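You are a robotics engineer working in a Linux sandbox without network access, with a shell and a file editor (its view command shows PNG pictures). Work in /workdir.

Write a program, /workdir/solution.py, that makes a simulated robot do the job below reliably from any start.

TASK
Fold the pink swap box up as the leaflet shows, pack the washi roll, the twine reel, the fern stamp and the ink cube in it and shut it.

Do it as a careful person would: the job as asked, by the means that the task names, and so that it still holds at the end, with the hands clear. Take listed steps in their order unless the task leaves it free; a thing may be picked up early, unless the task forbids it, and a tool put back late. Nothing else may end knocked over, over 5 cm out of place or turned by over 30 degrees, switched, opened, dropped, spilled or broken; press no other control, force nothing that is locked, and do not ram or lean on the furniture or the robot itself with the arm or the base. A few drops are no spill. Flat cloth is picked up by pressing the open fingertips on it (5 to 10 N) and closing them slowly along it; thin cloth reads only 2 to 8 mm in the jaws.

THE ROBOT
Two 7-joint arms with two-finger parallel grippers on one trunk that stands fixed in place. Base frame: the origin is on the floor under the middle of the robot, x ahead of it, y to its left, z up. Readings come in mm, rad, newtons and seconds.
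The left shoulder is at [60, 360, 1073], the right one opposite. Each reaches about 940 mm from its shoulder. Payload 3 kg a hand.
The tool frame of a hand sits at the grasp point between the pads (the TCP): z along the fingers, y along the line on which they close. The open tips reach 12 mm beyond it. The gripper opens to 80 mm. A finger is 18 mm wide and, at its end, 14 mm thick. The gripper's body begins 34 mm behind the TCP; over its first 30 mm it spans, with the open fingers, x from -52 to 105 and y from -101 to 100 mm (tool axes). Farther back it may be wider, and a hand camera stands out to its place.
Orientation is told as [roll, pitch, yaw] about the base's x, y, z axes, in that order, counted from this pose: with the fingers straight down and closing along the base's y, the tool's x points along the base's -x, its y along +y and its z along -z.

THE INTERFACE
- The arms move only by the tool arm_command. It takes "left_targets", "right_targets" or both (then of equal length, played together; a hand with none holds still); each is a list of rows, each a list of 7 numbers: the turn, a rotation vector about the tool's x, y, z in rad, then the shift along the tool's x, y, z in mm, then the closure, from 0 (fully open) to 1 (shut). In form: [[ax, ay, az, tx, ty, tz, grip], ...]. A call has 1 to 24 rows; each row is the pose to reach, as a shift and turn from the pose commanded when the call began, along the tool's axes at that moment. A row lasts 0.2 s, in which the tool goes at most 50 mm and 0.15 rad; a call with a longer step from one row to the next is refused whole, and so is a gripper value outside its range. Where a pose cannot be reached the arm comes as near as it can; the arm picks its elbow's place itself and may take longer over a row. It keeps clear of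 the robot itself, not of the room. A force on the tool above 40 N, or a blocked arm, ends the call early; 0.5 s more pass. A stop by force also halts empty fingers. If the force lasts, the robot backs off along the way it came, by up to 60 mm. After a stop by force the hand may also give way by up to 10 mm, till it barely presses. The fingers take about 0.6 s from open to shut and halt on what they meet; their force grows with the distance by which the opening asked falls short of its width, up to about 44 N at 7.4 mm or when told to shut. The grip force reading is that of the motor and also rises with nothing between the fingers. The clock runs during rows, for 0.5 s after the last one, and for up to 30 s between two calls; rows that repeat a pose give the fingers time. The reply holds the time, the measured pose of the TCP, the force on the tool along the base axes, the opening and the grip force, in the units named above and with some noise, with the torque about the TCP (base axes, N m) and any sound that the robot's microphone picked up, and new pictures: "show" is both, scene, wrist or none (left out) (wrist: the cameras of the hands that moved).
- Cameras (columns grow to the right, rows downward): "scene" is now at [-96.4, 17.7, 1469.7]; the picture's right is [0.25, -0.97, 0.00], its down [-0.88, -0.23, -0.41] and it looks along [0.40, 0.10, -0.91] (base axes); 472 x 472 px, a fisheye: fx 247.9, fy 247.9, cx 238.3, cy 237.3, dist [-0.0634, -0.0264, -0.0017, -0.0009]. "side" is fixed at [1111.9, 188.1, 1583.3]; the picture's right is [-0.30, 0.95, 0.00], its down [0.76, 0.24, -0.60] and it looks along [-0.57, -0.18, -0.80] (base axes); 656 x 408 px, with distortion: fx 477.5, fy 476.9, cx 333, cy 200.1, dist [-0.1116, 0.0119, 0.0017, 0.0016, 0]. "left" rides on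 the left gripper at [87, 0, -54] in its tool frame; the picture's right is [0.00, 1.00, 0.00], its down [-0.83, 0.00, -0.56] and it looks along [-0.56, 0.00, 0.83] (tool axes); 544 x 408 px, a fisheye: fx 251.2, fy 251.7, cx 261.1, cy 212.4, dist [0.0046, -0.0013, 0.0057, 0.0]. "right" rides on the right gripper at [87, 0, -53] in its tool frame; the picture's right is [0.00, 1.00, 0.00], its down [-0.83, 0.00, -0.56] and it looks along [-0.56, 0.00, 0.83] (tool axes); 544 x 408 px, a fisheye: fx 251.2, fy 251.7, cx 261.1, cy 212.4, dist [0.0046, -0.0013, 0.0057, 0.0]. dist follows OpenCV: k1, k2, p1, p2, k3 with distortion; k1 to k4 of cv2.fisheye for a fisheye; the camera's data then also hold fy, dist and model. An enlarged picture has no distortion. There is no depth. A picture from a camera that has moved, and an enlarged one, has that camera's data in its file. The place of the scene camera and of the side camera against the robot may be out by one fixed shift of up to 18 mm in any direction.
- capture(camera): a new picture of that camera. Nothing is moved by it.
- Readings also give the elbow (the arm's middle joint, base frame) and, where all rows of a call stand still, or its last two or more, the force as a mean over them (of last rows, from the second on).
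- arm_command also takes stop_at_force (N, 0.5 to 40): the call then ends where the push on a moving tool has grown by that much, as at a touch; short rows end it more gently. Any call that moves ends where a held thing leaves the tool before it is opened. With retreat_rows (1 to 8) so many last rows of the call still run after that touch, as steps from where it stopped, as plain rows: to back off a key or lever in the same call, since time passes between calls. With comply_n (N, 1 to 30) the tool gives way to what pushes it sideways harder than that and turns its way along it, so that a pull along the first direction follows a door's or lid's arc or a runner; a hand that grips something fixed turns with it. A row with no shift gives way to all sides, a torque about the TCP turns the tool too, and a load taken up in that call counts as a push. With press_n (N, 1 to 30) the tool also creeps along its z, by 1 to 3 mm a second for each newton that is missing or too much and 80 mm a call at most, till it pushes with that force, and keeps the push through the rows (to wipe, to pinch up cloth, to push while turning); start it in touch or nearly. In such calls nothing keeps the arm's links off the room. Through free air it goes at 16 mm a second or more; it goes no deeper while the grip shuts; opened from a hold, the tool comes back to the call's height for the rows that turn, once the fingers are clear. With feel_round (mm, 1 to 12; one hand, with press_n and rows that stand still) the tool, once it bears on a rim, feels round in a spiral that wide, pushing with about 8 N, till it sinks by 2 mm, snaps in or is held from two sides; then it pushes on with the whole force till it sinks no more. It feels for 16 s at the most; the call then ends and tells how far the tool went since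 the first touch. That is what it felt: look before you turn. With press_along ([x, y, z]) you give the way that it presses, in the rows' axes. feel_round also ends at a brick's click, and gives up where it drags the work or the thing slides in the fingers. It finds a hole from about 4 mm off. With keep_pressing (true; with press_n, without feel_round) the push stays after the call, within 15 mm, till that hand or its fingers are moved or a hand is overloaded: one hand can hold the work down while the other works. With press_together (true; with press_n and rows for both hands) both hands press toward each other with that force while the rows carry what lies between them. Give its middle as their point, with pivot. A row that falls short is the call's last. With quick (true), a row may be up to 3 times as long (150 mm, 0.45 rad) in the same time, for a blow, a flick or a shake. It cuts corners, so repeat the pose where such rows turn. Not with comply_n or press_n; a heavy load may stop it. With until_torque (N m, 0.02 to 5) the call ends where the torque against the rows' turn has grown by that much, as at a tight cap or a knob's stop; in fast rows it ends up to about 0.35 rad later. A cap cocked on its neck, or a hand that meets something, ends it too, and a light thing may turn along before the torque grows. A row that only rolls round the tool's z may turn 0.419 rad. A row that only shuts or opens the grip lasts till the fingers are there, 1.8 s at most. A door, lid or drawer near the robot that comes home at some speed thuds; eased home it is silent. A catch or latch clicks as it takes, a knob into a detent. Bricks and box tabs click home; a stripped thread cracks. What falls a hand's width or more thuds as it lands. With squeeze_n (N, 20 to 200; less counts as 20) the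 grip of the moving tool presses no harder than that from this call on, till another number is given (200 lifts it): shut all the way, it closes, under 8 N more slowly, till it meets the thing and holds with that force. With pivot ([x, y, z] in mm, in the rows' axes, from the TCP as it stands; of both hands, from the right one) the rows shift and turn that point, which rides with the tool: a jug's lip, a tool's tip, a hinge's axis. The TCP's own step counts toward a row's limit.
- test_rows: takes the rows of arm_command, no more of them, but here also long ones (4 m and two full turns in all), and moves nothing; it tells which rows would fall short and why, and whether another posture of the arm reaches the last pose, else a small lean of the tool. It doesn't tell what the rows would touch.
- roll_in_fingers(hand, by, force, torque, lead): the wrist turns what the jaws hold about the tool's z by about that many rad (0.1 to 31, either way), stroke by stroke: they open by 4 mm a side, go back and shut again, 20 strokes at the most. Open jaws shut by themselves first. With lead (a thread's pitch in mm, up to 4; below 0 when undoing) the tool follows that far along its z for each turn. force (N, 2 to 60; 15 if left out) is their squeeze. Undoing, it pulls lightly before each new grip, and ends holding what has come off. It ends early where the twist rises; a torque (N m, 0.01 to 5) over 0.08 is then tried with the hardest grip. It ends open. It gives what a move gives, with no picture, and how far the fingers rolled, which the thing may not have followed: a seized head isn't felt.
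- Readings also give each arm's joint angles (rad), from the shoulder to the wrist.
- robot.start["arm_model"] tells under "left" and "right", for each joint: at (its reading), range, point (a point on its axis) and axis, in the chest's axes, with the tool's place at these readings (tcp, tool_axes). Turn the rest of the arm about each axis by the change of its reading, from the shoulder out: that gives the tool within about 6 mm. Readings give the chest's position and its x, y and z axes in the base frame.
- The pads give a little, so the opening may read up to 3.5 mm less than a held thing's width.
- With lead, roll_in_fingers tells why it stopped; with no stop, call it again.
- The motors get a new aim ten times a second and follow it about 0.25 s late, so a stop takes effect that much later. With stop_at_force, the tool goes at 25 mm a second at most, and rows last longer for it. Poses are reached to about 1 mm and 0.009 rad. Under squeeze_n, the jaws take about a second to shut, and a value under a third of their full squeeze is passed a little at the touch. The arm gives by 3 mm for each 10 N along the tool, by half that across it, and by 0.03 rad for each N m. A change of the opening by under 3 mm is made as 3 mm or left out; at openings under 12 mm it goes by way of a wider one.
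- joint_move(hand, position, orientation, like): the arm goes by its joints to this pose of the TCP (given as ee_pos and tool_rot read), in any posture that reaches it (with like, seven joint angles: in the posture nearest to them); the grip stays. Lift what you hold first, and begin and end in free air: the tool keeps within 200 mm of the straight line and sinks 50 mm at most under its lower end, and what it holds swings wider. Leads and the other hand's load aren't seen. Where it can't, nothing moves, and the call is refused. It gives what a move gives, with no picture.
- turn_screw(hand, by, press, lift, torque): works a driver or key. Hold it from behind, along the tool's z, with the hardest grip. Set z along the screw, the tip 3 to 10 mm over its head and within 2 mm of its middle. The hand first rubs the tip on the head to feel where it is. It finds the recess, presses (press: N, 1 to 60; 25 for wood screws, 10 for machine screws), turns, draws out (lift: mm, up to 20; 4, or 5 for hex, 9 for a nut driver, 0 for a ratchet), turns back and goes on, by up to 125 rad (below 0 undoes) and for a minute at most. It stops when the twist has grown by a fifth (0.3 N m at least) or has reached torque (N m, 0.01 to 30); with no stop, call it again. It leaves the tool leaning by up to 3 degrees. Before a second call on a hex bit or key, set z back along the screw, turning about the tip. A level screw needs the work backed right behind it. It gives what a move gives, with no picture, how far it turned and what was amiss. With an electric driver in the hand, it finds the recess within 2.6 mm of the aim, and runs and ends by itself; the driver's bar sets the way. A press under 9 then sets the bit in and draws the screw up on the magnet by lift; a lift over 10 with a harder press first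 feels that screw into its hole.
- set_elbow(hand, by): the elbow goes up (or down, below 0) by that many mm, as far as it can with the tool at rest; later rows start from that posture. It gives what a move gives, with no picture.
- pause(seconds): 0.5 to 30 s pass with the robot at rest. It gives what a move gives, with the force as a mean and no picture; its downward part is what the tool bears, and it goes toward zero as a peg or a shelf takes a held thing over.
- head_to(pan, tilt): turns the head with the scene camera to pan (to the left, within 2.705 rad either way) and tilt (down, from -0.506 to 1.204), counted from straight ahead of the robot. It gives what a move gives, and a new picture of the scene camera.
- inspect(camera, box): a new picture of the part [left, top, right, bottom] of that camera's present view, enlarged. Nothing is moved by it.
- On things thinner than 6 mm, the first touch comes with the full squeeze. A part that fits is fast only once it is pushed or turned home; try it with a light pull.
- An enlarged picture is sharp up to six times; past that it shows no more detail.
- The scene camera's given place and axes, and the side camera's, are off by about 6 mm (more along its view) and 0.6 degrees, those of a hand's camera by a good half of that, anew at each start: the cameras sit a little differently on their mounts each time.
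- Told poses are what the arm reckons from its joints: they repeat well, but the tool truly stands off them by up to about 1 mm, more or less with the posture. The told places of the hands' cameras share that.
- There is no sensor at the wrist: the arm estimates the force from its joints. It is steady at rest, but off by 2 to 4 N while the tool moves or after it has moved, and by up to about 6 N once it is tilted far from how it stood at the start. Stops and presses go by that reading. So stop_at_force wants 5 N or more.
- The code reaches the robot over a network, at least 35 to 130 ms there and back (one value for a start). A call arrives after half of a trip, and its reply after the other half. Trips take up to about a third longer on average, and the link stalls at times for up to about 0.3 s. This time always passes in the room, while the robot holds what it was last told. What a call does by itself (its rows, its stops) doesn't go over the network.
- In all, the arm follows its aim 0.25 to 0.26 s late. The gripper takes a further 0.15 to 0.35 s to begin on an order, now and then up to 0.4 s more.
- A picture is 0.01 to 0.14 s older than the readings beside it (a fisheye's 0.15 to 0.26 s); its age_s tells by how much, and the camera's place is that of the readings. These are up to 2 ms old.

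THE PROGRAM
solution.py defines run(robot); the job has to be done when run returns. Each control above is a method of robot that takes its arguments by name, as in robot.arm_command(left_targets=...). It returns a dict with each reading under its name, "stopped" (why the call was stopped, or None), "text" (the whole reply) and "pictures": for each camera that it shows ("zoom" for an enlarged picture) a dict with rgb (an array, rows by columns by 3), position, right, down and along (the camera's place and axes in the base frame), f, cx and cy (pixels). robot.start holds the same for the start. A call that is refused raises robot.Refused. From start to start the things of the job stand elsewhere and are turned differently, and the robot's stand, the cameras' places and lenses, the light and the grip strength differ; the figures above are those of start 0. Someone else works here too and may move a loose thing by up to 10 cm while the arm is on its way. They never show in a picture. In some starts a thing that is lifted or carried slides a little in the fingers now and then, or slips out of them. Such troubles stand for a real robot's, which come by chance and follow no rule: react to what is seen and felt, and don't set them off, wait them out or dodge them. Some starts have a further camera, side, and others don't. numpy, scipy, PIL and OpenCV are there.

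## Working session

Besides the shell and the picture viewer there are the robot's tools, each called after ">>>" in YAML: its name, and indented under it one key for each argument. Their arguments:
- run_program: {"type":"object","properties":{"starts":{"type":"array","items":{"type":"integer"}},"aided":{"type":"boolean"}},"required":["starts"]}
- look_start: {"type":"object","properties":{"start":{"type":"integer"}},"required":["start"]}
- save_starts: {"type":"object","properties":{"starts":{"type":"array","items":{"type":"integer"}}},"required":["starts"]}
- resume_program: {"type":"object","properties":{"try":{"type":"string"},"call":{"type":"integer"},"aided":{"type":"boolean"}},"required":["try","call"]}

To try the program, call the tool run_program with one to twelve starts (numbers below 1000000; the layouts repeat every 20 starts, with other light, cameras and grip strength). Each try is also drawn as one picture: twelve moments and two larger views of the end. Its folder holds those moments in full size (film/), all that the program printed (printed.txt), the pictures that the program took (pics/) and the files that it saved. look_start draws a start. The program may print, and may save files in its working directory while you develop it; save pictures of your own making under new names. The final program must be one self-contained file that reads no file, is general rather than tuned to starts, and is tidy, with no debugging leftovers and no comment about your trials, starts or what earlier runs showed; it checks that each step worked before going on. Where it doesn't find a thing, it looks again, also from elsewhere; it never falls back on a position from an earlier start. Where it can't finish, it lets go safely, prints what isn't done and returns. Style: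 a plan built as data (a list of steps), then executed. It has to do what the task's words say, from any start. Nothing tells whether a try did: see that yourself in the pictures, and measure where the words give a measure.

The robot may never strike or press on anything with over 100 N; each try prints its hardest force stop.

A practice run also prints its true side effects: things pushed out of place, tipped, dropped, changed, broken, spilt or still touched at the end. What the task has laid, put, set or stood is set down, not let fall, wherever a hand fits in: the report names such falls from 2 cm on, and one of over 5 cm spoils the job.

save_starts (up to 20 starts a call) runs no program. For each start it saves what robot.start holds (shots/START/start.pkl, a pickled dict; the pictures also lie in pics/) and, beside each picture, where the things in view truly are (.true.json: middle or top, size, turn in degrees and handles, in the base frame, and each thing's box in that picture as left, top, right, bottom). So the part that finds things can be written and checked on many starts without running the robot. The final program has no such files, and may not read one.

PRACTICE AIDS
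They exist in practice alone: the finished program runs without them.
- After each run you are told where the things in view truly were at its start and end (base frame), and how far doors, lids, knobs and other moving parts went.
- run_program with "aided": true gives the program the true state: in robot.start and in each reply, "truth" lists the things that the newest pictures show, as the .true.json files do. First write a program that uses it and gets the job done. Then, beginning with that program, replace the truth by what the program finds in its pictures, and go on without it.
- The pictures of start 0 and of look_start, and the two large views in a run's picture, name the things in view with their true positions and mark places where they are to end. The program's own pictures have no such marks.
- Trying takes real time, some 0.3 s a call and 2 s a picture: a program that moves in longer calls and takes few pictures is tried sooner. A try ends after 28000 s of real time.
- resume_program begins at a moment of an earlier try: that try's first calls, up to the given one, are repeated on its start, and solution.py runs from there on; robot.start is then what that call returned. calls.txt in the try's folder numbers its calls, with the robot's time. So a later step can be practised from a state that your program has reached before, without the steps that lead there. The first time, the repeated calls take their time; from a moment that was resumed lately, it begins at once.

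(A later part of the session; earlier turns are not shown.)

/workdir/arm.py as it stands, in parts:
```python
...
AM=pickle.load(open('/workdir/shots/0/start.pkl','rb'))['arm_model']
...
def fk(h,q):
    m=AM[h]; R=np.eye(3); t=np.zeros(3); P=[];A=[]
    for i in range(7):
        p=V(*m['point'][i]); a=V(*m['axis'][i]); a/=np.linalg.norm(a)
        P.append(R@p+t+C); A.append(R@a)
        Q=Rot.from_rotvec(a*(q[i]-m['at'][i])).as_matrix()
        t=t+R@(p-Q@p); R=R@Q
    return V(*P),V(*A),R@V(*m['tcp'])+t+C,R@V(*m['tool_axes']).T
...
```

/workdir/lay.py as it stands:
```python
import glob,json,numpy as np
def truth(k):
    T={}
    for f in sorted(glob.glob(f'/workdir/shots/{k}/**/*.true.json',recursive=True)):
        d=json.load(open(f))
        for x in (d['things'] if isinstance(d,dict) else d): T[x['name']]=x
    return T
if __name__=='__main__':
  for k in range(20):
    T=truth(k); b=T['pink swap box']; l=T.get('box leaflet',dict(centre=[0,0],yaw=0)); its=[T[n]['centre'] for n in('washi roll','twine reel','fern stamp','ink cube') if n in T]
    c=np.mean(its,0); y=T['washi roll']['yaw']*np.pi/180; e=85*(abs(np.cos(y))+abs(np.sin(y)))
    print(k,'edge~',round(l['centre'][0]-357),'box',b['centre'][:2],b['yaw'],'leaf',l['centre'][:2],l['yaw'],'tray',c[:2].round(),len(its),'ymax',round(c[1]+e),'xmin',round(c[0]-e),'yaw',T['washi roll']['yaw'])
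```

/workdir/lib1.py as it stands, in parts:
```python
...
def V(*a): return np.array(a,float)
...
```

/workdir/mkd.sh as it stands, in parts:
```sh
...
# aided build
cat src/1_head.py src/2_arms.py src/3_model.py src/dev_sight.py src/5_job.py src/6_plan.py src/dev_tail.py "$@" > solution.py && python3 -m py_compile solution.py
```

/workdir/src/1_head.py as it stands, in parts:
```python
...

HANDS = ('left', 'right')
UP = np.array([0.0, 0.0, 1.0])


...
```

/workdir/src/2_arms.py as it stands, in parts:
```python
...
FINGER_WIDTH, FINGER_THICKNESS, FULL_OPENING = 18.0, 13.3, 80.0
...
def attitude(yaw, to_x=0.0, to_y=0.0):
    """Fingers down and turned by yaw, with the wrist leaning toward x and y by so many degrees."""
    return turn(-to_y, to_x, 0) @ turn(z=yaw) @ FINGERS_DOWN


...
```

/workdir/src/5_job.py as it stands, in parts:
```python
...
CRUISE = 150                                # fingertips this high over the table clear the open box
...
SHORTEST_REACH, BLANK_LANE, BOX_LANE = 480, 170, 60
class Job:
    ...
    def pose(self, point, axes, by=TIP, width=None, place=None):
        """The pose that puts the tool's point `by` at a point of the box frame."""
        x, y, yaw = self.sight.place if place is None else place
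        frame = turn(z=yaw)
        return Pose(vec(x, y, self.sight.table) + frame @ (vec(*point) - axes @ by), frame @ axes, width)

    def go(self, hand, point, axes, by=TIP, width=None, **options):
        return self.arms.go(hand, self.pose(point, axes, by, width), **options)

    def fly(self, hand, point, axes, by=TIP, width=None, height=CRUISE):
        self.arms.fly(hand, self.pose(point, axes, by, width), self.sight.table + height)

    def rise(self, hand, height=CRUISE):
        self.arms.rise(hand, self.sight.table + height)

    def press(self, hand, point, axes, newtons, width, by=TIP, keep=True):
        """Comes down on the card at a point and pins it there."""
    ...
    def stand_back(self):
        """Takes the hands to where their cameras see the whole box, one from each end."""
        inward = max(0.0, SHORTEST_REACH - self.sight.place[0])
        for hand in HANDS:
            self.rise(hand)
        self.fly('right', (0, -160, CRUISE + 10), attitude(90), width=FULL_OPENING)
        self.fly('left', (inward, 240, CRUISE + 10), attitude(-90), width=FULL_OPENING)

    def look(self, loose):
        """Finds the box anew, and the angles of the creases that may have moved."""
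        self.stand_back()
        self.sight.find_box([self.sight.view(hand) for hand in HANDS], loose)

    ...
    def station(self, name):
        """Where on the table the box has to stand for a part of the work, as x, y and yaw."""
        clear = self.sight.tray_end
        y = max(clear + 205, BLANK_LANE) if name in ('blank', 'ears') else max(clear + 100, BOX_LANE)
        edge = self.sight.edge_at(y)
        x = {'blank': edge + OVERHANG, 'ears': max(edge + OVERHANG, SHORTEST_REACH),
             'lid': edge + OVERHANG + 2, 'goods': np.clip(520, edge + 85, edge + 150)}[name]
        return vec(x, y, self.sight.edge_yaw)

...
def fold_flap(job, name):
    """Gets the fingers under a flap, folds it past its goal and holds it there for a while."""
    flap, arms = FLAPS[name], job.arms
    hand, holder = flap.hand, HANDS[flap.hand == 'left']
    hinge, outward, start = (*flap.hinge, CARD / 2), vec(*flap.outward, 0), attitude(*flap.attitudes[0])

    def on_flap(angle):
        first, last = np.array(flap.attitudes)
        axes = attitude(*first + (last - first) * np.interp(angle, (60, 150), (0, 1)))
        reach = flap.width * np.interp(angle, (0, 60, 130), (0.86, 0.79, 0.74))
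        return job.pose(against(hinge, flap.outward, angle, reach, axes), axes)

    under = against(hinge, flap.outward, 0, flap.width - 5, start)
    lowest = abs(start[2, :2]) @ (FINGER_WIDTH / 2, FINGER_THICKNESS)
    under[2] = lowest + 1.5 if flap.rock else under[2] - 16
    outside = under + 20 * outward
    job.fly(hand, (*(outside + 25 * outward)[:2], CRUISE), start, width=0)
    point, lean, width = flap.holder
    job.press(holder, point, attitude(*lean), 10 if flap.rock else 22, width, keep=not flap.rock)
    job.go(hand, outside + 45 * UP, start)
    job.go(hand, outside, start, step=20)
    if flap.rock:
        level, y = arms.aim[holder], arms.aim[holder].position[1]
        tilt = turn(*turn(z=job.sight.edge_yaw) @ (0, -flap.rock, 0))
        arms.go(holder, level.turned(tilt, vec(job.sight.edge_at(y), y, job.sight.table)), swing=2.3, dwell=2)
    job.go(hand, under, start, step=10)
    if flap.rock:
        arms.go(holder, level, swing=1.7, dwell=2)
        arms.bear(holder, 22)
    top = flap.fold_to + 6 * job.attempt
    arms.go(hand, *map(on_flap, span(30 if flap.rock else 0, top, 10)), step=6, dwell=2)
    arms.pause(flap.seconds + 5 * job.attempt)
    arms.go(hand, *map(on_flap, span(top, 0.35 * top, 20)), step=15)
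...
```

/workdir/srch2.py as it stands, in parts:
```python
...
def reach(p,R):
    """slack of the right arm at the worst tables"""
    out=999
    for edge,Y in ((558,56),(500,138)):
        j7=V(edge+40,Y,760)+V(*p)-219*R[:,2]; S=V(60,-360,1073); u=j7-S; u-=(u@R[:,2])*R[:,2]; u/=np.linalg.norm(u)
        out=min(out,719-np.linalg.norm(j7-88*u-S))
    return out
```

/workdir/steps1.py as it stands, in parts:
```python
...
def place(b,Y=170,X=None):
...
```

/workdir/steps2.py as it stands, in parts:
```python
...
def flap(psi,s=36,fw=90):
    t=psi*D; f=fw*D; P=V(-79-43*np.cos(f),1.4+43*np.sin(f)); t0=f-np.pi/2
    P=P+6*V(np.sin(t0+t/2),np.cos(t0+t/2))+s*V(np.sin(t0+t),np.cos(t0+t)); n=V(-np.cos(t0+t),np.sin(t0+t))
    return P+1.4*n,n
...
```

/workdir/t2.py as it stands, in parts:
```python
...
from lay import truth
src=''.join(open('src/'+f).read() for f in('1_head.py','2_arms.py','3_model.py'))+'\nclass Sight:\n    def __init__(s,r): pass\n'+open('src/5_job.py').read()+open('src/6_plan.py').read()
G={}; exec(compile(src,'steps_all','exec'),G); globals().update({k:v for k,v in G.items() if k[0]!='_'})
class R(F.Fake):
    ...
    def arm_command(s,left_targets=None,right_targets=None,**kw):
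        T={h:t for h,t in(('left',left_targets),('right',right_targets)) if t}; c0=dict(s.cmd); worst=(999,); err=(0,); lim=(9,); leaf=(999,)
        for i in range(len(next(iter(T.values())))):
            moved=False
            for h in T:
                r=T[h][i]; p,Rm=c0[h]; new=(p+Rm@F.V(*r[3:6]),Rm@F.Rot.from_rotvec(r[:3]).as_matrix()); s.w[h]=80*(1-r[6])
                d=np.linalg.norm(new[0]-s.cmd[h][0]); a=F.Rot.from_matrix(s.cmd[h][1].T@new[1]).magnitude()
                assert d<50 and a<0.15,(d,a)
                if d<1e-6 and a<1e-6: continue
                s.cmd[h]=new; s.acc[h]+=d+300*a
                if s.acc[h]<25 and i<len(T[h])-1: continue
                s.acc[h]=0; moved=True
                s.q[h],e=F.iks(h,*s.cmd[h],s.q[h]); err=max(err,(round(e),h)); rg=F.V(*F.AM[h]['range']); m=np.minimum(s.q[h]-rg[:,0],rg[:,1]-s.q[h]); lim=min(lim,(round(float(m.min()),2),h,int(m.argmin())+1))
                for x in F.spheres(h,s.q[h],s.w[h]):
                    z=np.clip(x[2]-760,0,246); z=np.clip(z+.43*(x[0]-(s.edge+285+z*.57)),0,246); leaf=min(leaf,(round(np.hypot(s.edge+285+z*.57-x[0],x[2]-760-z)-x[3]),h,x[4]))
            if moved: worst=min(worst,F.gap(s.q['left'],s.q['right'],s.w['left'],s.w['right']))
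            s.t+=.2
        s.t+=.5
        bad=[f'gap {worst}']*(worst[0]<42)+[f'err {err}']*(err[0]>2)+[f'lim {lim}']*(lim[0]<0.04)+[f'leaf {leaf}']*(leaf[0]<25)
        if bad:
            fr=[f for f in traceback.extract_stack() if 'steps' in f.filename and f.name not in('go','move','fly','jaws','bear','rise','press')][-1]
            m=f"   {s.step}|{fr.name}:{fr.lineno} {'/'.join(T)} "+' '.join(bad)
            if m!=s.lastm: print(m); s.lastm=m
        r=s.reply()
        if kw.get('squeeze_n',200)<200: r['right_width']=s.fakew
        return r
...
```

View /workdir/my/leaf.png

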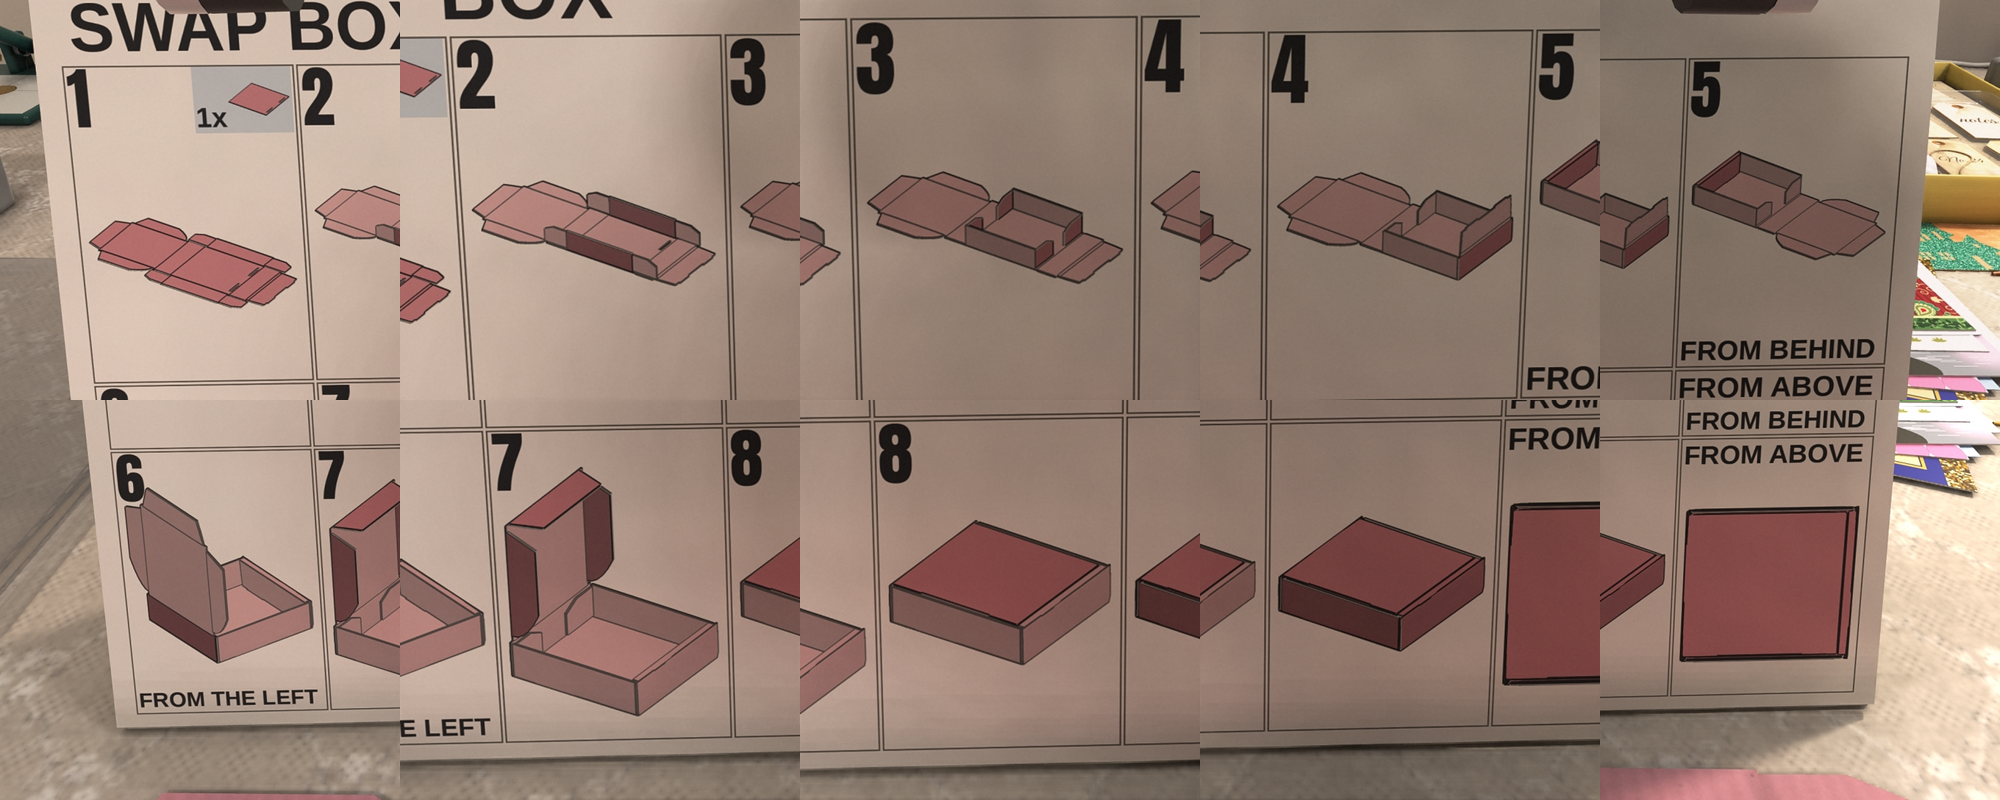

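View /workdir/start0/pics/000_scene.png

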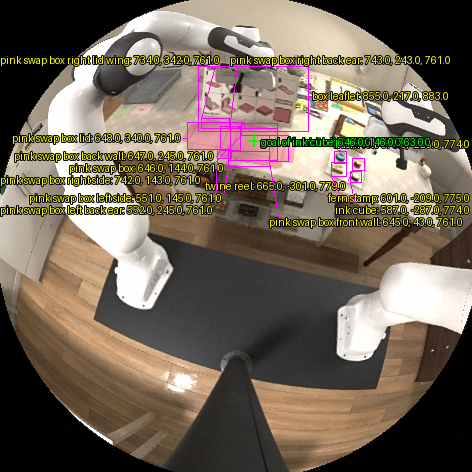

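```bash
cd /workdir; python3 - <<'E'
import re
p='src/5_job.py'; s=open(p).read()
old=s[s.index("        inward = max(0.0, SHORTEST_REACH"):s.index("    def look(self, loose)")]
new='''        inward = max(0.0, SHORTEST_REACH - self.sight.place[0])
        posts = {'left': self.pose((inward, 240, CRUISE + 10), attitude(-90), width=FULL_OPENING),
                 'right': self.pose((0, -160, CRUISE + 10), attitude(90), width=FULL_OPENING)}
        for hand in HANDS:
            self.rise(hand)
        for hand in sorted(HANDS, key=lambda h: np.linalg.norm(self.arms.aim[h].position - posts[OTHER[h]].position)):
            self.arms.fly(hand, posts[hand], self.sight.table + CRUISE)

'''
s=s.replace(old,new)
s=s.replace("hand, holder = flap.hand, HANDS[flap.hand == 'left']","hand, holder = flap.hand, OTHER[flap.hand]")
s=s.replace('''    job.fly(hand, (*(outside + 25 * outward)[:2], CRUISE), start, width=0)
    point, lean, width = flap.holder
    job.press(holder, point, attitude(*lean), 10 if flap.rock else 22, width, keep=not flap.rock)
''','''    point, lean, width = flap.holder
    if hand == 'left':
        job.fly(hand, (*(outside + 25 * outward)[:2], CRUISE), start, width=0)
    job.press(holder, point, attitude(*lean), 10 if flap.rock else 22, width, keep=not flap.rock)
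    if hand == 'right':
        job.fly(hand, (outside[0] - 25, -100, CRUISE), start, width=0)
        job.go(hand, (outside[0] - 25, outside[1], CRUISE), start)
''')
open(p,'w').write(s)
p='src/1_head.py'; s=open(p).read()
s=s.replace("HANDS = ('left', 'right')\n","HANDS = ('left', 'right')\nOTHER = {'left': 'right', 'right': 'left'}\n")
open(p,'w').write(s)
E
(python3 t2.py 0,6 > /tmp/a.txt 2>&1 &  python3 t2.py 3,9 > /tmp/b.txt 2>&1; wait); cat /tmp/a.txt /tmp/b.txt | cut -c1-170
```

```text
LAYOUT 0 edge 498.0 stations [[538.0, 170.0], [538.0, 170.0], [540.0, 60.0], [583.0, 60.0]]
   fold the far side up|fold_flap:524 left gap (21, 'body', 'body')
   fold the far side up|fold_flap:526 left gap (31, 'body', 'body')
   fold the near side up|fold_flap:511 right gap (27, 'j6', 'body')
   fold the near side up|fold_flap:524 right gap (26, 'body', 'cam')
   roll the front wall ov|lock_front_wall:627 right gap (38, 'lbox', 'body')
   roll the front wall ov|lock_front_wall:627 right gap (40, 'lbox', 'body')
   roll the front wall ov|lock_front_wall:632 right gap (41, 'lbox', 'body')
   roll the front wall ov|lock_front_wall:634 right gap (38, 'j6', 'body')
   raise the back wall|raise_back_wall:672 left gap (36, 'finger', 'body')
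   raise the back wall|raise_back_wall:674 left gap (28, 'finger', 'body')
   fold the tuck in|fold_flap:524 left gap (37, 'lbox', 'lbox')
   shut the lid, tuck ins|shut_lid:790 left/right gap (38, 'body', 'lbox')
   time 700
LAYOUT 6 edge 358.0 stations [[398.0, 182.0], [480.0, 182.0], [400.0, 77.0], [508.0, 77.0]]
   fold the far side up|fold_flap:524 left gap (21, 'body', 'body')
   fold the far side up|fold_flap:526 left gap (31, 'body', 'body')
   fold the near side up|fold_flap:511 right gap (24, 'j6', 'body')
   fold the near side up|fold_flap:524 right gap (26, 'body', 'cam')
   bring the back ears wi|drag_blank:421 left gap (13, 'body', 'lbox')
   bring the back ears wi|drag_blank:421 left gap (11, 'body', 'lbox')
   fold the back ears in|fold_ears:551 left leaf (20, 'left', 'body')
   bring the front to the|drag_blank:421 left gap (13, 'body', 'lbox')
   bring the front to the|drag_blank:421 left gap (11, 'body', 'lbox')
   raise the front wall|raise_front_wall:598 right gap (35, 'fore', 'j6')
   roll the front wall ov|lock_front_wall:624 right gap (38, 'j6', 'body')
   roll the front wall ov|lock_front_wall:624 right gap (34, 'j6', 'body')
   roll the front wall ov|lock_front_wall:624 right gap (38, 'j6', 'body')
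   roll the front wall ov|lock_front_wall:627 right gap (38, 'lbox', 'body')
   roll the front wall ov|lock_front_wall:627 right gap (40, 'lbox', 'body')
   roll the front wall ov|lock_front_wall:632 right gap (41, 'lbox', 'body')
   roll the front wall ov|lock_front_wall:634 right gap (7, 'j6', 'body')
   roll the front wall ov|lock_front_wall:637 right gap (18, 'j6', 'body')
   raise the back wall|raise_back_wall:672 left gap (36, 'finger', 'body')
   raise the back wall|raise_back_wall:674 left gap (28, 'finger', 'body')
   fold the tuck in|fold_flap:524 left gap (37, 'lbox', 'lbox')
   bring the lid over, wi|guide_wings_in:736 left leaf (8, 'left', 'body')
   bring the lid over, wi|guide_wings_in:737 left leaf (8, 'left', 'body')
   bring the lid over, wi|guide_wings_in:740 left leaf (16, 'left', 'body')
   bring the lid over, wi|guide_wings_in:756 right lim (0.0, 'right', 1)
   shut the lid, tuck ins|shut_lid:790 left/right gap (38, 'body', 'lbox')
   time 740
LAYOUT 3 edge 558.0 stations [[598.0, 171.0], [598.0, 171.0], [600.0, 66.0], [643.0, 66.0]]
   survey|survey:406 right err (65, 'right')
   survey|survey:406 right err (59, 'right')
   fold the far side up|fold_flap:508 left err (9, 'left')
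   fold the far side up|fold_flap:513 left err (115, 'left') lim (0.0, 'left', 4)
   fold the far side up|fold_flap:514 left err (86, 'left') lim (0.0, 'left', 4)
   fold the far side up|fold_flap:519 left gap (25, 'j6', 'body') err (217, 'left') lim (0.0, 'left', 2)
   fold the far side up|fold_flap:521 right gap (24, 'j6', 'body')
   fold the far side up|fold_flap:524 left gap (-60, 'fore', 'wrist') err (421, 'left') lim (0.0, 'left', 2)
   fold the far side up|fold_flap:526 left gap (-64, 'fore', 'wrist') err (401, 'left') lim (0.0, 'left', 2)
   fold the far side up|fold_flap:527 left gap (29, 'body', 'body') err (229, 'left') lim (0.0, 'left', 2)
   fold the far side up|fold_flap:528 left err (7, 'left')
   fold the far side up|stand_back:351 left gap (16, 'fore', 'lbox') err (569, 'left') lim (0.0, 'left', 2)
   fold the near side up|fold_flap:509 left gap (-45, 'j6', 'finger') err (559, 'left') lim (0.0, 'left', 2)
   fold the near side up|fold_flap:509 left gap (-45, 'j6', 'finger') err (504, 'left') lim (0.0, 'left', 2)
   fold the near side up|fold_flap:509 left gap (-45, 'j6', 'finger') err (498, 'left') lim (0.0, 'left', 2)
   fold the near side up|fold_flap:509 left gap (-26, 'j6', 'finger') err (506, 'left') lim (0.0, 'left', 2)
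   fold the near side up|fold_flap:511 right gap (-70, 'fore', 'body')
   fold the near side up|fold_flap:512 right gap (-70, 'fore', 'body')
   fold the near side up|fold_flap:513 right gap (-78, 'fore', 'wrist')
   fold the near side up|fold_flap:514 right gap (-72, 'fore', 'j6')
   fold the near side up|fold_flap:519 right gap (-78, 'fore', 'j6')
   fold the near side up|fold_flap:524 right gap (-87, 'fore', 'wrist')
   fold the near side up|fold_flap:526 right gap (-90, 'fore', 'wrist')
   fold the near side up|fold_flap:527 right gap (-68, 'fore', 'wrist')
   fold the near side up|fold_flap:528 right gap (-72, 'fore', 'wrist')
   fold the near side up|fold_flap:529 left gap (-72, 'fore', 'body') err (566, 'left') lim (0.0, 'left', 2)
   fold the near side up|stand_back:351 left gap (-63, 'fore', 'body') err (657, 'left') lim (0.0, 'left', 2)
   fold the near side up|stand_back:351 right gap (-31, 'fore', 'body')
   fold the front ears in|fold_ears:545 left gap (-43, 'j6', 'finger') err (630, 'left') lim (0.0, 'left', 2)
   fold the front ears in|fold_ears:545 left gap (-46, 'j6', 'finger') err (622, 'left') lim (0.0, 'left', 2)
   fold the front ears in|fold_ears:545 left gap (-35, 'fore', 'body') err (637, 'left') lim (0.0, 'left', 2)
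   fold the front ears in|fold_ears:545 left gap (-39, 'fore', 'body') err (648, 'left') lim (0.0, 'left', 2)
   fold the front ears in|fold_ears:550 right gap (-48, 'j6', 'cam')
   fold the front ears in|fold_ears:551 right gap (-60, 'j6', 'j6')
   fold the front ears in|fold_ears:553 right gap (-69, 'fore', 'j6')
   fold the front ears in|fold_ears:555 right gap (-67, 'fore', 'j6')
   fold the front ears in|fold_ears:556 right gap (-46, 'fore', 'j6')
   fold the front ears in|fold_ears:550 right gap (-64, 'fore', 'wrist')
   fold the front ears in|fold_ears:551 right gap (-63, 'fore', 'wrist')
   fold the front ears in|fold_ears:553 right gap (-73, 'fore', 'j6')
   fold the front ears in|fold_ears:555 right gap (-70, 'fore', 'j6')
   fold the front ears in|fold_ears:556 right gap (-54, 'fore', 'j6')
   fold the front ears in|stand_back:349 left gap (-31, 'body', 'body') err (664, 'left') lim (0.0, 'left', 2)
   fold the front ears in|stand_back:349 right gap (-38, 'fore', 'body')
   fold the front ears in|stand_back:351 left gap (-45, 'fore', 'body') err (679, 'left') lim (0.0, 'left', 2)
   fold the front ears in|stand_back:351 right gap (-15, 'j6', 'body')
   fold the back ears in|fold_ears:545 right gap (-43, 'j6', 'body')
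   fold the back ears in|fold_ears:545 right gap (-63, 'j6', 'body')
   fold the back ears in|fold_ears:545 right gap (-52, 'l6', 'body')
   fold the back ears in|fold_ears:545 right gap (-51, 'fore', 'wrist')
   fold the back ears in|fold_ears:550 left gap (-60, 'fore', 'wrist') err (620, 'left') lim (0.0, 'left', 2)
   fold the back ears in|fold_ears:551 left gap (-72, 'fore', 'l6') err (662, 'left') lim (0.0, 'left', 2)
   fold the back ears in|fold_ears:553 left gap (-73, 'fore', 'j6') err (718, 'left') lim (0.0, 'left', 2)
   fold the back ears in|fold_ears:555 left gap (-17, 'fore', 'j6') err (736, 'left') lim (0.0, 'left', 2)
   fold the back ears in|fold_ears:556 left gap (-33, 'fore', 'j6') err (730, 'left') lim (0.0, 'left', 2)
   fold the back ears in|fold_ears:550 left gap (-37, 'cam', 'body') err (734, 'left') lim (0.0, 'left', 2)
   fold the back ears in|fold_ears:551 left gap (-52, 'fore', 'j6') err (722, 'left') lim (0.0, 'left', 2)
   fold the back ears in|fold_ears:553 left gap (-63, 'fore', 'j6') err (701, 'left') lim (0.0, 'left', 2)
   fold the back ears in|fold_ears:555 left gap (-11, 'cam', 'cam') err (720, 'left') lim (0.0, 'left', 2)
   fold the back ears in|fold_ears:556 left gap (-11, 'cam', 'cam') err (726, 'left') lim (0.0, 'left', 2)
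   fold the back ears in|stand_back:349 left gap (-48, 'fore', 'j6') err (711, 'left') lim (0.0, 'left', 2)
   fold the back ears in|stand_back:349 right gap (-48, 'wrist', 'cam')
   fold the back ears in|stand_back:351 left gap (-44, 'fore', 'body') err (711, 'left') lim (0.0, 'left', 2)
   fold the back ears in|stand_back:351 right gap (-45, 'j6', 'body')
   square the sides|square_sides:562 right gap (-45, 'j6', 'body')
   square the sides|square_sides:562 right gap (-54, 'fore', 'wrist')
   square the sides|square_sides:562 right gap (-55, 'fore', 'wrist')
   square the sides|square_sides:562 right gap (-54, 'fore', 'wrist')
   square the sides|square_sides:565 left gap (-64, 'fore', 'j6') err (669, 'left') lim (0.0, 'left', 2)
   square the sides|square_sides:565 left gap (1, 'cam', 'cam') err (707, 'left') lim (0.0, 'left', 2)
   square the sides|square_sides:567 left gap (6, 'cam', 'cam') err (745, 'left') lim (0.0, 'left', 2)
   square the sides|square_sides:565 left gap (21, 'cam', 'j6') err (752, 'left') lim (0.0, 'left', 2)
   square the sides|square_sides:565 left gap (-21, 'cam', 'cam') err (735, 'left') lim (0.0, 'left', 2)
   square the sides|square_sides:565 left gap (-21, 'fore', 'j6') err (675, 'left') lim (0.0, 'left', 2)
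   square the sides|square_sides:567 left gap (-32, 'cam', 'cam') err (751, 'left') lim (0.0, 'left', 2)
   square the sides|stand_back:349 left gap (-34, 'cam', 'cam') err (774, 'left') lim (0.0, 'left', 2)
   square the sides|stand_back:349 right gap (0, 'fore', 'j6')
   square the sides|stand_back:351 left gap (-45, 'fore', 'body') err (772, 'left') lim (0.0, 'left', 2)
   square the sides|stand_back:351 right gap (-43, 'fore', 'body')
   raise the front wall|raise_front_wall:593 right gap (-49, 'j6', 'body')
   raise the front wall|raise_front_wall:593 right gap (-59, 'j6', 'body')
   raise the front wall|raise_front_wall:594 left gap (-64, 'j6', 'body') err (691, 'left') lim (0.0, 'left', 2)
   raise the front wall|raise_front_wall:594 left gap (-72, 'fore', 'wrist') err (721, 'left') lim (0.0, 'left', 2)
   raise the front wall|raise_front_wall:594 left gap (-59, 'wrist', 'cam') err (755, 'left') lim (0.0, 'left', 2)
   raise the front wall|raise_front_wall:594 left gap (-48, 'fore', 'j6') err (773, 'left') lim (0.0, 'left', 2)
   raise the front wall|raise_front_wall:595 right gap (-80, 'fore', 'j6')
   raise the front wall|raise_front_wall:596 right gap (-39, 'fore', 'j6')
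   raise the front wall|raise_front_wall:597 right gap (-69, 'fore', 'j6')
   raise the front wall|raise_front_wall:598 right gap (-6, 'fore', 'fore')
   raise the front wall|raise_front_wall:600 right gap (-16, 'fore', 'j6')
   raise the front wall|stand_back:349 left gap (-28, 'fore', 'j6') err (792, 'left') lim (0.0, 'left', 2)
   raise the front wall|stand_back:349 right gap (-3, 'fore', 'j6')
   raise the front wall|stand_back:351 left gap (-46, 'fore', 'body') err (773, 'left') lim (0.0, 'left', 2)
   raise the front wall|stand_back:351 right gap (-46, 'fore', 'body')
   roll the front wall ov|lock_front_wall:617 right gap (-46, 'fore', 'body')
   roll the front wall ov|lock_front_wall:617 right gap (-48, 'j6', 'body')
   roll the front wall ov|lock_front_wall:618 left gap (-60, 'j6', 'body') err (750, 'left') lim (0.0, 'left', 2)
   roll the front wall ov|lock_front_wall:618 left gap (-60, 'j6', 'body') err (809, 'left') lim (0.0, 'left', 2)
   roll the front wall ov|lock_front_wall:618 left gap (-22, 'j6', 'body') err (867, 'left') lim (0.0, 'left', 2)
   roll the front wall ov|lock_front_wall:618 left gap (-3, 'fore', 'j6') err (887, 'left') lim (0.0, 'left', 2)
   roll the front wall ov|lock_front_wall:622 right gap (-44, 'fore', 'j6')
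   roll the front wall ov|lock_front_wall:624 right gap (-27, 'fore', 'j6')
   roll the front wall ov|lock_front_wall:624 right gap (-16, 'fore', 'j6')
   roll the front wall ov|lock_front_wall:624 right gap (-4, 'fore', 'j6')
   roll the front wall ov|lock_front_wall:624 right gap (1, 'fore', 'fore')
   roll the front wall ov|lock_front_wall:624 right gap (7, 'cam', 'body')
   roll the front wall ov|lock_front_wall:627 right gap (11, 'cam', 'body')
   roll the front wall ov|lock_front_wall:627 right gap (13, 'cam', 'body')
   roll the front wall ov|lock_front_wall:632 right gap (11, 'cam', 'body')
   roll the front wall ov|lock_front_wall:637 right gap (7, 'fore', 'body')
   roll the front wall ov|stand_back:349 left gap (-30, 'fore', 'body') err (899, 'left') lim (0.0, 'left', 2)
   roll the front wall ov|stand_back:349 right gap (-29, 'fore', 'body')
   roll the front wall ov|stand_back:351 left gap (-37, 'fore', 'body') err (843, 'left') lim (0.0, 'left', 2)
   roll the front wall ov|stand_back:351 right gap (-44, 'fore', 'body')
   bring the lid within r|grip_front_wall:428 right gap (-40, 'fore', 'body')
   bring the lid within r|grip_front_wall:428 right gap (-41, 'fore', 'body')
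   bring the lid within r|grip_front_wall:429 right gap (-69, 'fore', 'j6')
   bring the lid within r|move_box:445 right gap (-63, 'fore', 'l6')
   bring the lid within r|free_front_wall:438 right gap (-62, 'j6', 'body')
   bring the lid within r|stand_back:351 right gap (-56, 'j6', 'finger')
   bring the lid within r|stand_back:351 left gap (-5, 'j6', 'lbox') err (707, 'left') lim (0.0, 'left', 2)
   raise the back wall|raise_back_wall:662 left gap (-19, 'j6', 'lbox') err (854, 'left') lim (0.0, 'left', 2)
   raise the back wall|raise_back_wall:662 left gap (0, 'j6', 'finger') err (836, 'left') lim (0.0, 'left', 2)
   raise the back wall|grip_front_wall:428 right gap (-51, 'j6', 'finger')
   raise the back wall|grip_front_wall:428 right gap (-58, 'j6', 'body')
   raise the back wall|grip_front_wall:429 right gap (-54, 'j6', 'body')
   raise the back wall|raise_back_wall:666 right gap (-57, 'j6', 'wrist')
   raise the back wall|raise_back_wall:667 left gap (-62, 'j6', 'wrist') err (881, 'left') lim (0.0, 'left', 2)
   raise the back wall|raise_back_wall:668 left gap (-68, 'j6', 'knob') err (878, 'left') lim (0.0, 'left', 2)
   raise the back wall|raise_back_wall:669 right gap (-76, 'j6', 'knob')
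   raise the back wall|raise_back_wall:672 left gap (-66, 'j6', 'knob') err (984, 'left') lim (0.0, 'left', 2)
   raise the back wall|raise_back_wall:672 left gap (2, 'fore', 'j6') err (982, 'left') lim (0.0, 'left', 2)
   raise the back wall|raise_back_wall:674 left gap (-75, 'j6', 'knob') err (1058, 'left') lim (0.0, 'left', 2)
   raise the back wall|raise_back_wall:680 left gap (-59, 'j6', 'knob') err (911, 'left') lim (0.0, 'left', 2)
   raise the back wall|raise_back_wall:681 left gap (-69, 'j6', 'knob') err (758, 'left') lim (0.0, 'left', 2)
   raise the back wall|raise_back_wall:682 left gap (-55, 'fore', 'j6') err (887, 'left') lim (0.0, 'left', 2)
   raise the back wall|raise_back_wall:683 left gap (-22, 'cam', 'body') err (900, 'left') lim (0.0, 'left', 2)
   raise the back wall|free_front_wall:438 right gap (-18, 'cam', 'body')
   raise the back wall|stand_back:349 left gap (13, 'cam', 'finger') err (820, 'left') lim (0.0, 'left', 2)
   raise the back wall|stand_back:351 right gap (13, 'cam', 'finger')
   raise the back wall|stand_back:351 left gap (-20, 'fore', 'body') err (824, 'left') lim (0.0, 'left', 2)
   fold the far wing in|fold_flap:508 left gap (-35, 'j6', 'body') err (768, 'left') lim (0.0, 'left', 2)
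   fold the far wing in|fold_flap:509 right gap (27, 'elbow', 'body')
   fold the far wing in|fold_flap:509 right gap (41, 'elbow', 'wrist')
   fold the far wing in|fold_flap:513 left gap (-76, 'fore', 'wrist') err (470, 'left') lim (0.0, 'left', 2)
   fold the far wing in|fold_flap:514 left gap (-90, 'fore', 'wrist') err (489, 'left') lim (0.0, 'left', 2)
   fold the far wing in|fold_flap:518 right gap (-78, 'fore', 'wrist')
   fold the far wing in|fold_flap:519 left gap (-44, 'fore', 'wrist') err (643, 'left') lim (0.0, 'left', 2)
   fold the far wing in|fold_flap:521 right gap (-44, 'fore', 'wrist')
   fold the far wing in|fold_flap:524 left gap (-70, 'fore', 'fore') err (824, 'left') lim (0.0, 'left', 2)
   fold the far wing in|fold_flap:526 left gap (-58, 'fore', 'fore') err (930, 'left') lim (0.0, 'left', 2)
   fold the far wing in|fold_flap:527 left gap (-91, 'fore', 'wrist') err (501, 'left') lim (0.0, 'left', 2)
   fold the far wing in|fold_flap:528 left err (85, 'left') lim (0.0, 'left', 4)
   fold the far wing in|fold_flap:529 right gap (20, 'elbow', 'knob')
   fold the far wing in|stand_back:351 right gap (35, 'elbow', 'body')
   fold the far wing in|stand_back:351 left gap (-56, 'j6', 'body') err (1912, 'left') lim (0.0, 'left', 1)
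   fold the tuck in|fold_flap:508 left err (609, 'left') lim (0.0, 'left', 2)
   fold the tuck in|fold_flap:509 right gap (7, 'fore', 'body')
   fold the tuck in|fold_flap:509 right gap (2, 'finger', 'finger')
   fold the tuck in|fold_flap:509 right gap (17, 'lbox', 'lbox')
   fold the tuck in|fold_flap:509 right gap (20, 'finger', 'lbox')
   fold the tuck in|fold_flap:513 left gap (16, 'finger', 'lbox') err (580, 'left') lim (0.0, 'left', 2)
   fold the tuck in|fold_flap:514 left gap (16, 'finger', 'lbox') err (535, 'left') lim (0.0, 'left', 2)
   fold the tuck in|fold_flap:518 right gap (18, 'finger', 'lbox')
   fold the tuck in|fold_flap:519 left gap (14, 'finger', 'lbox') err (525, 'left') lim (0.0, 'left', 2)
   fold the tuck in|fold_flap:521 right gap (9, 'finger', 'lbox')
   fold the tuck in|fold_flap:524 left gap (-17, 'finger', 'body') err (538, 'left') lim (0.0, 'left', 2)
   fold the tuck in|fold_flap:526 left gap (-17, 'finger', 'body') err (575, 'left') lim (0.0, 'left', 2)
   fold the tuck in|fold_flap:527 left gap (-1, 'finger', 'lbox') err (561, 'left') lim (0.0, 'left', 2)
   fold the tuck in|fold_flap:528 left gap (28, 'finger', 'lbox') err (591, 'left') lim (0.0, 'left', 2)
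   fold the tuck in|fold_flap:529 right gap (10, 'finger', 'finger')
   fold the tuck in|stand_back:351 left err (606, 'left') lim (0.0, 'left', 2)
   fold the near wing in|fold_flap:509 left err (590, 'left') lim (0.0, 'left', 2)
   fold the near wing in|fold_flap:509 left err (441, 'left') lim (0.0, 'left', 2)
   fold the near wing in|fold_flap:509 left err (386, 'left') lim (0.0, 'left', 2)
   fold the near wing in|fold_flap:509 left err (377, 'left') lim (0.0, 'left', 2)
   fold the near wing in|fold_flap:512 right gap (-63, 'fore', 'body')
   fold the near wing in|fold_flap:513 right gap (-68, 'elbow', 'wrist')
   fold the near wing in|fold_flap:514 right gap (-82, 'elbow', 'wrist')
   fold the near wing in|fold_flap:519 right gap (-69, 'elbow', 'wrist')
   fold the near wing in|fold_flap:524 right gap (-58, 'elbow', 'wrist')
   fold the near wing in|fold_flap:526 right gap (-51, 'elbow', 'wrist')
   fold the near wing in|fold_flap:527 right gap (-73, 'elbow', 'wrist')
   fold the near wing in|fold_flap:528 right gap (-62, 'elbow', 'wrist')
   fold the near wing in|fold_flap:529 left gap (-53, 'fore', 'body') err (491, 'left') lim (0.0, 'left', 2)
   fold the near wing in|fold_flap:531 right gap (-69, 'fore', 'body')
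   fold the near wing in|stand_back:351 left err (605, 'left') lim (0.0, 'left', 2)
   move the box onto the |stand_back:351 left err (609, 'left') lim (0.0, 'left', 2)
   pack the washi roll|pack:702 right gap (-11, 'fore', 'body')
   pack the washi roll|pack:704 right gap (-3, 'fore', 'body')
   pack the washi roll|pack:707 right gap (-12, 'fore', 'body')
   pack the washi roll|stand_back:349 right gap (-7, 'fore', 'body')
   pack the washi roll|stand_back:351 right gap (17, 'fore', 'body')
   pack the twine reel|pack:702 right gap (-13, 'fore', 'body')
   pack the twine reel|pack:704 right gap (1, 'fore', 'knob')
   pack the twine reel|pack:707 right gap (-14, 'fore', 'body')
   pack the twine reel|stand_back:349 right gap (-9, 'fore', 'body')
   pack the twine reel|stand_back:351 right gap (22, 'fore', 'body')
   pack the fern stamp|pack:702 right gap (25, 'fore', 'body')
   pack the fern stamp|pack:704 right gap (29, 'fore', 'body')
   pack the fern stamp|pack:707 right gap (25, 'fore', 'body')
   pack the fern stamp|stand_back:349 right gap (31, 'fore', 'body')
   bring the lid over, wi|guide_wings_in:734 left err (609, 'left') lim (0.0, 'left', 2)
   bring the lid over, wi|guide_wings_in:734 left err (554, 'left') lim (0.0, 'left', 2) leaf (23, 'left', 'wrist')
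   bring the lid over, wi|guide_wings_in:736 left err (513, 'left') lim (0.0, 'left', 2) leaf (21, 'left', 'wrist')
   bring the lid over, wi|guide_wings_in:737 left err (509, 'left') lim (0.0, 'left', 2) leaf (23, 'left', 'wrist')
   bring the lid over, wi|guide_wings_in:740 left gap (14, 'knob', 'finger') err (688, 'left') lim (0.0, 'left', 2)
   bring the lid over, wi|guide_wings_in:740 left gap (-35, 'wrist', 'body') err (699, 'left') lim (0.0, 'left', 2)
   bring the lid over, wi|guide_wings_in:741 left gap (-57, 'wrist', 'body') err (699, 'left') lim (0.0, 'left', 2)
   bring the lid over, wi|guide_wings_in:745 right gap (41, 'elbow', 'knob')
   bring the lid over, wi|guide_wings_in:751 left/right gap (14, 'body', 'finger') err (217, 'left') lim (0.0, 'left', 4)
   bring the lid over, wi|guide_wings_in:751 left/right gap (17, 'body', 'lbox')
   bring the lid over, wi|guide_wings_in:751 left/right gap (28, 'body', 'lbox') err (115, 'left') lim (0.0, 'left', 4)
   bring the lid over, wi|guide_wings_in:755 left/right gap (33, 'body', 'lbox')
   bring the lid over, wi|stand_back:351 left gap (-2, 'fore', 'lbox') err (618, 'left') lim (0.0, 'left', 2)
   shut the lid, tuck ins|shut_lid:782 left gap (-51, 'wrist', 'finger') err (843, 'left') lim (0.0, 'left', 2)
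   shut the lid, tuck ins|shut_lid:782 left gap (-46, 'wrist', 'body') err (848, 'left') lim (0.0, 'left', 2)
   shut the lid, tuck ins|shut_lid:783 left gap (-50, 'l6', 'body') err (843, 'left') lim (0.0, 'left', 2)
   shut the lid, tuck ins|shut_lid:786 left gap (-52, 'l6', 'body') err (817, 'left') lim (0.0, 'left', 2)
   shut the lid, tuck ins|shut_lid:787 right gap (-61, 'l6', 'body')
   shut the lid, tuck ins|shut_lid:788 right gap (-72, 'j6', 'knob')
   shut the lid, tuck ins|shut_lid:790 left/right gap (-71, 'j6', 'knob') err (750, 'left') lim (0.0, 'left', 2)
   shut the lid, tuck ins|shut_lid:791 right gap (-55, 'l6', 'body')
   shut the lid, tuck ins|shut_lid:793 left gap (-30, 'wrist', 'finger') err (656, 'left') lim (0.0, 'left', 2)
   shut the lid, tuck ins|shut_lid:793 left gap (-22, 'wrist', 'finger') err (610, 'left') lim (0.0, 'left', 2)
   shut the lid, tuck ins|shut_lid:797 left gap (-14, 'j6', 'lbox') err (574, 'left') lim (0.0, 'left', 2)
   shut the lid, tuck ins|stand_back:349 left gap (-8, 'j6', 'lbox') err (625, 'left') lim (0.0, 'left', 2)
   shut the lid, tuck ins|stand_back:349 right gap (-4, 'j6', 'finger')
   shut the lid, tuck ins|stand_back:351 left gap (-2, 'j6', 'finger') err (623, 'left') lim (0.0, 'left', 2)
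   time 701
LAYOUT 9 edge 408.0 stations [[448.0, 170.0], [480.0, 170.0], [450.0, 60.0], [520.0, 60.0]]
   fold the far side up|fold_flap:524 left gap (21, 'body', 'body')
   fold the far side up|fold_flap:526 left gap (31, 'body', 'body')
   fold the near side up|fold_flap:511 right gap (28, 'j6', 'body')
   fold the near side up|fold_flap:524 right gap (26, 'body', 'cam')
   bring the back ears wi|drag_blank:421 left gap (13, 'body', 'lbox')
   bring the back ears wi|drag_blank:421 left gap (11, 'body', 'lbox')
   bring the back ears wi|stand_back:349 left gap (29, 'body', 'lbox')
   bring the back ears wi|stand_back:351 left gap (38, 'body', 'lbox')
   bring the front to the|drag_blank:421 left gap (13, 'body', 'lbox')
   bring the front to the|drag_blank:421 left gap (11, 'body', 'lbox')
   bring the front to the|stand_back:349 left gap (18, 'body', 'lbox')
   bring the front to the|stand_back:351 left gap (37, 'body', 'lbox')
   roll the front wall ov|lock_front_wall:624 right gap (40, 'j6', 'body')
   roll the front wall ov|lock_front_wall:627 right gap (38, 'lbox', 'body')
   roll the front wall ov|lock_front_wall:627 right gap (40, 'lbox', 'body')
   roll the front wall ov|lock_front_wall:632 right gap (41, 'lbox', 'body')
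   roll the front wall ov|lock_front_wall:634 right gap (13, 'j6', 'body')
   roll the front wall ov|lock_front_wall:637 right gap (25, 'j6', 'body')
   raise the back wall|raise_back_wall:672 left gap (36, 'finger', 'body')
   raise the back wall|raise_back_wall:674 left gap (28, 'finger', 'body')
   fold the tuck in|fold_flap:524 left gap (37, 'lbox', 'lbox')
   shut the lid, tuck ins|shut_lid:790 left/right gap (38, 'body', 'lbox')
   time 737
```

```bash
cd /workdir; python3 - <<'E'
from arm import *
np.set_printoptions(precision=2,suppress=True,linewidth=200)
for h in AM: print(h,np.array(AM[h]['range']).T, AM[h]['at'])
q=V(*AM['left']['at'])
for j4 in (0.15,0.3,0.4,0.47,0.6,0.8,1.0,1.2):
    q[3]=j4; P,A,x,R=fk('left',q); print(j4,np.linalg.norm(P[5]-P[1]).round(), P[1], (R.T@(P[5]-x)).round())
E
```

```text
left [[-2.86 -1.73 -2.86  0.1  -2.86 -0.58 -3.65]
 [ 2.86  1.73  2.86  3.04  2.86  3.12  2.08]] [0.20961, 0.25098, 0.07662, 1.89717, -0.02269, 0.99431, 0.29653]
right [[-2.86 -1.73 -2.86  0.1  -2.86 -0.58 -3.65]
 [ 2.86  1.73  2.86  3.04  2.86  3.12  2.08]] [0.08936, -0.39794, 0.07941, 2.56738, 0.0356, 0.97302, 0.1405]
0.15 710.0 [  60.   360.  1073.1] [  84.   26. -207.]
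0.3 717.0 [  60.   360.  1073.1] [  84.   26. -207.]
0.4 719.0 [  60.   360.  1073.1] [  84.   26. -207.]
0.47 719.0 [  60.   360.  1073.1] [  84.   26. -207.]
0.6 718.0 [  60.   360.  1073.1] [  84.   26. -207.]
0.8 709.0 [  60.   360.  1073.1] [  84.   26. -207.]
1.0 694.0 [  60.   360.  1073.1] [  84.   26. -207.]
1.2 672.0 [  60.   360.  1073.1] [  84.   26. -207.]
```

```bash
cd /workdir; python3 - <<'E'
p='t2.py'; s=open(p).read()
s=s.replace("""                s.q[h],e=F.iks(h,*s.cmd[h],s.q[h]); err=max(err,(round(e),h));""","""                pp,RR=s.cmd[h]; dv=RR.T@(F.V(60,360 if h=='left' else -360,1073)-(pp-207*RR[:,2])); rc=np.hypot(np.hypot(*dv[:2])-88,dv[2]); reach=max(reach,(round(rc),h))
                if rc>694: pp=pp-(rc-694)*(pp-F.V(60,360 if h=='left' else -360,pp[2]))/np.linalg.norm((pp-F.V(60,360 if h=='left' else -360,pp[2])))
                q0=s.q[h]; s.q[h],e=F.iks(h,pp,RR,s.q[h])
                if e>20: s.q[h]=F.ik(h,pp,RR,F.V(*F.AM[h]['at']),60)[0]
                err=max(err,(round(e),h));""")
s=s.replace("leaf=(999,)\n","leaf=(999,); reach=(0,)\n")
s=s.replace("bad=[f'gap {worst}']*(worst[0]<42)","bad=[f'reach {reach}']*(reach[0]>690)+[f'gap {worst}']*(worst[0]<GAP)")
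s=s.replace("EDGES=","import os; GAP=int(os.environ.get('GAP',35))\nEDGES=")
s=s.replace("""            if m!=s.lastm: print(m); s.lastm=m""","""            key=(s.step,fr.name,fr.lineno)
            if key!=s.lastm: print(m.replace("'","")[:150]); s.lastm=key""")
open(p,'w').write(s)
p='src/5_job.py'; s=open(p).read()
s=s.replace("outside = under + 20 * outward","outside = under + 17 * outward")
s=s.replace("job.fly(hand, (*(outside + 25 * outward)[:2], CRUISE), start, width=0)","job.fly(hand, (*outside[:2], CRUISE), start, width=0)")
s=s.replace("edge + 85, edge + 150","edge + 82, edge + 135")
open(p,'w').write(s)
E
(python3 t2.py 6 > /tmp/a.txt 2>&1 &  python3 t2.py 3 > /tmp/b.txt 2>&1; wait); cat /tmp/a.txt | head -40; head -40 /tmp/b.txt
```

```text
LAYOUT 6 edge 358.0 stations [[398.0, 182.0], [480.0, 182.0], [400.0, 77.0], [493.0, 77.0]]
   fold the far side up|fold_flap:524 left gap (21, body, body)
   fold the far side up|fold_flap:526 left gap (31, body, body)
   fold the near side up|fold_flap:511 right gap (23, j6, body)
   fold the near side up|fold_flap:524 right gap (26, body, cam)
   bring the back ears wi|drag_blank:421 left gap (13, body, lbox)
   fold the back ears in|fold_ears:551 left leaf (20, left, body)
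   bring the front to the|drag_blank:421 left gap (13, body, lbox)
   roll the front wall ov|lock_front_wall:624 right gap (34, j6, body)
   roll the front wall ov|lock_front_wall:634 right gap (7, j6, body)
   roll the front wall ov|lock_front_wall:637 right gap (18, j6, body)
   raise the back wall|raise_back_wall:674 left gap (28, finger, body)
   bring the lid over, wi|guide_wings_in:736 left leaf (21, left, body)
   bring the lid over, wi|guide_wings_in:737 left leaf (21, left, body)
   bring the lid over, wi|guide_wings_in:756 right err (5, right) lim (0.0, right, 1)
   time 739
LAYOUT 3 edge 558.0 stations [[598.0, 171.0], [598.0, 171.0], [600.0, 66.0], [640.0, 66.0]]
   survey|survey:406 right reach (773, right)
   survey|survey:409 right reach (692, right)
   fold the far side up|fold_flap:508 left reach (700, left)
   fold the far side up|fold_flap:513 left reach (697, left)
   fold the far side up|fold_flap:514 left reach (700, left)
   fold the far side up|fold_flap:524 left gap (21, body, body)
   fold the far side up|fold_flap:526 left gap (31, body, body)
   fold the far side up|fold_flap:527 left reach (722, left)
   fold the far side up|fold_flap:528 left reach (725, left)
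   fold the far side up|stand_back:351 left reach (705, left)
   fold the near side up|fold_flap:511 right gap (24, j6, body)
   fold the near side up|fold_flap:524 right gap (26, body, cam)
   raise the back wall|raise_back_wall:674 left gap (28, finger, body)
   fold the far wing in|fold_flap:527 left reach (702, left)
   fold the far wing in|fold_flap:528 left reach (704, left)
   bring the lid over, wi|guide_wings_in:741 left reach (700, left)
   bring the lid over, wi|guide_wings_in:751 left/right reach (691, left)
   bring the lid over, wi|guide_wings_in:755 left/right reach (708, left)
   bring the lid over, wi|guide_wings_in:757 left reach (710, left)
   time 701
```

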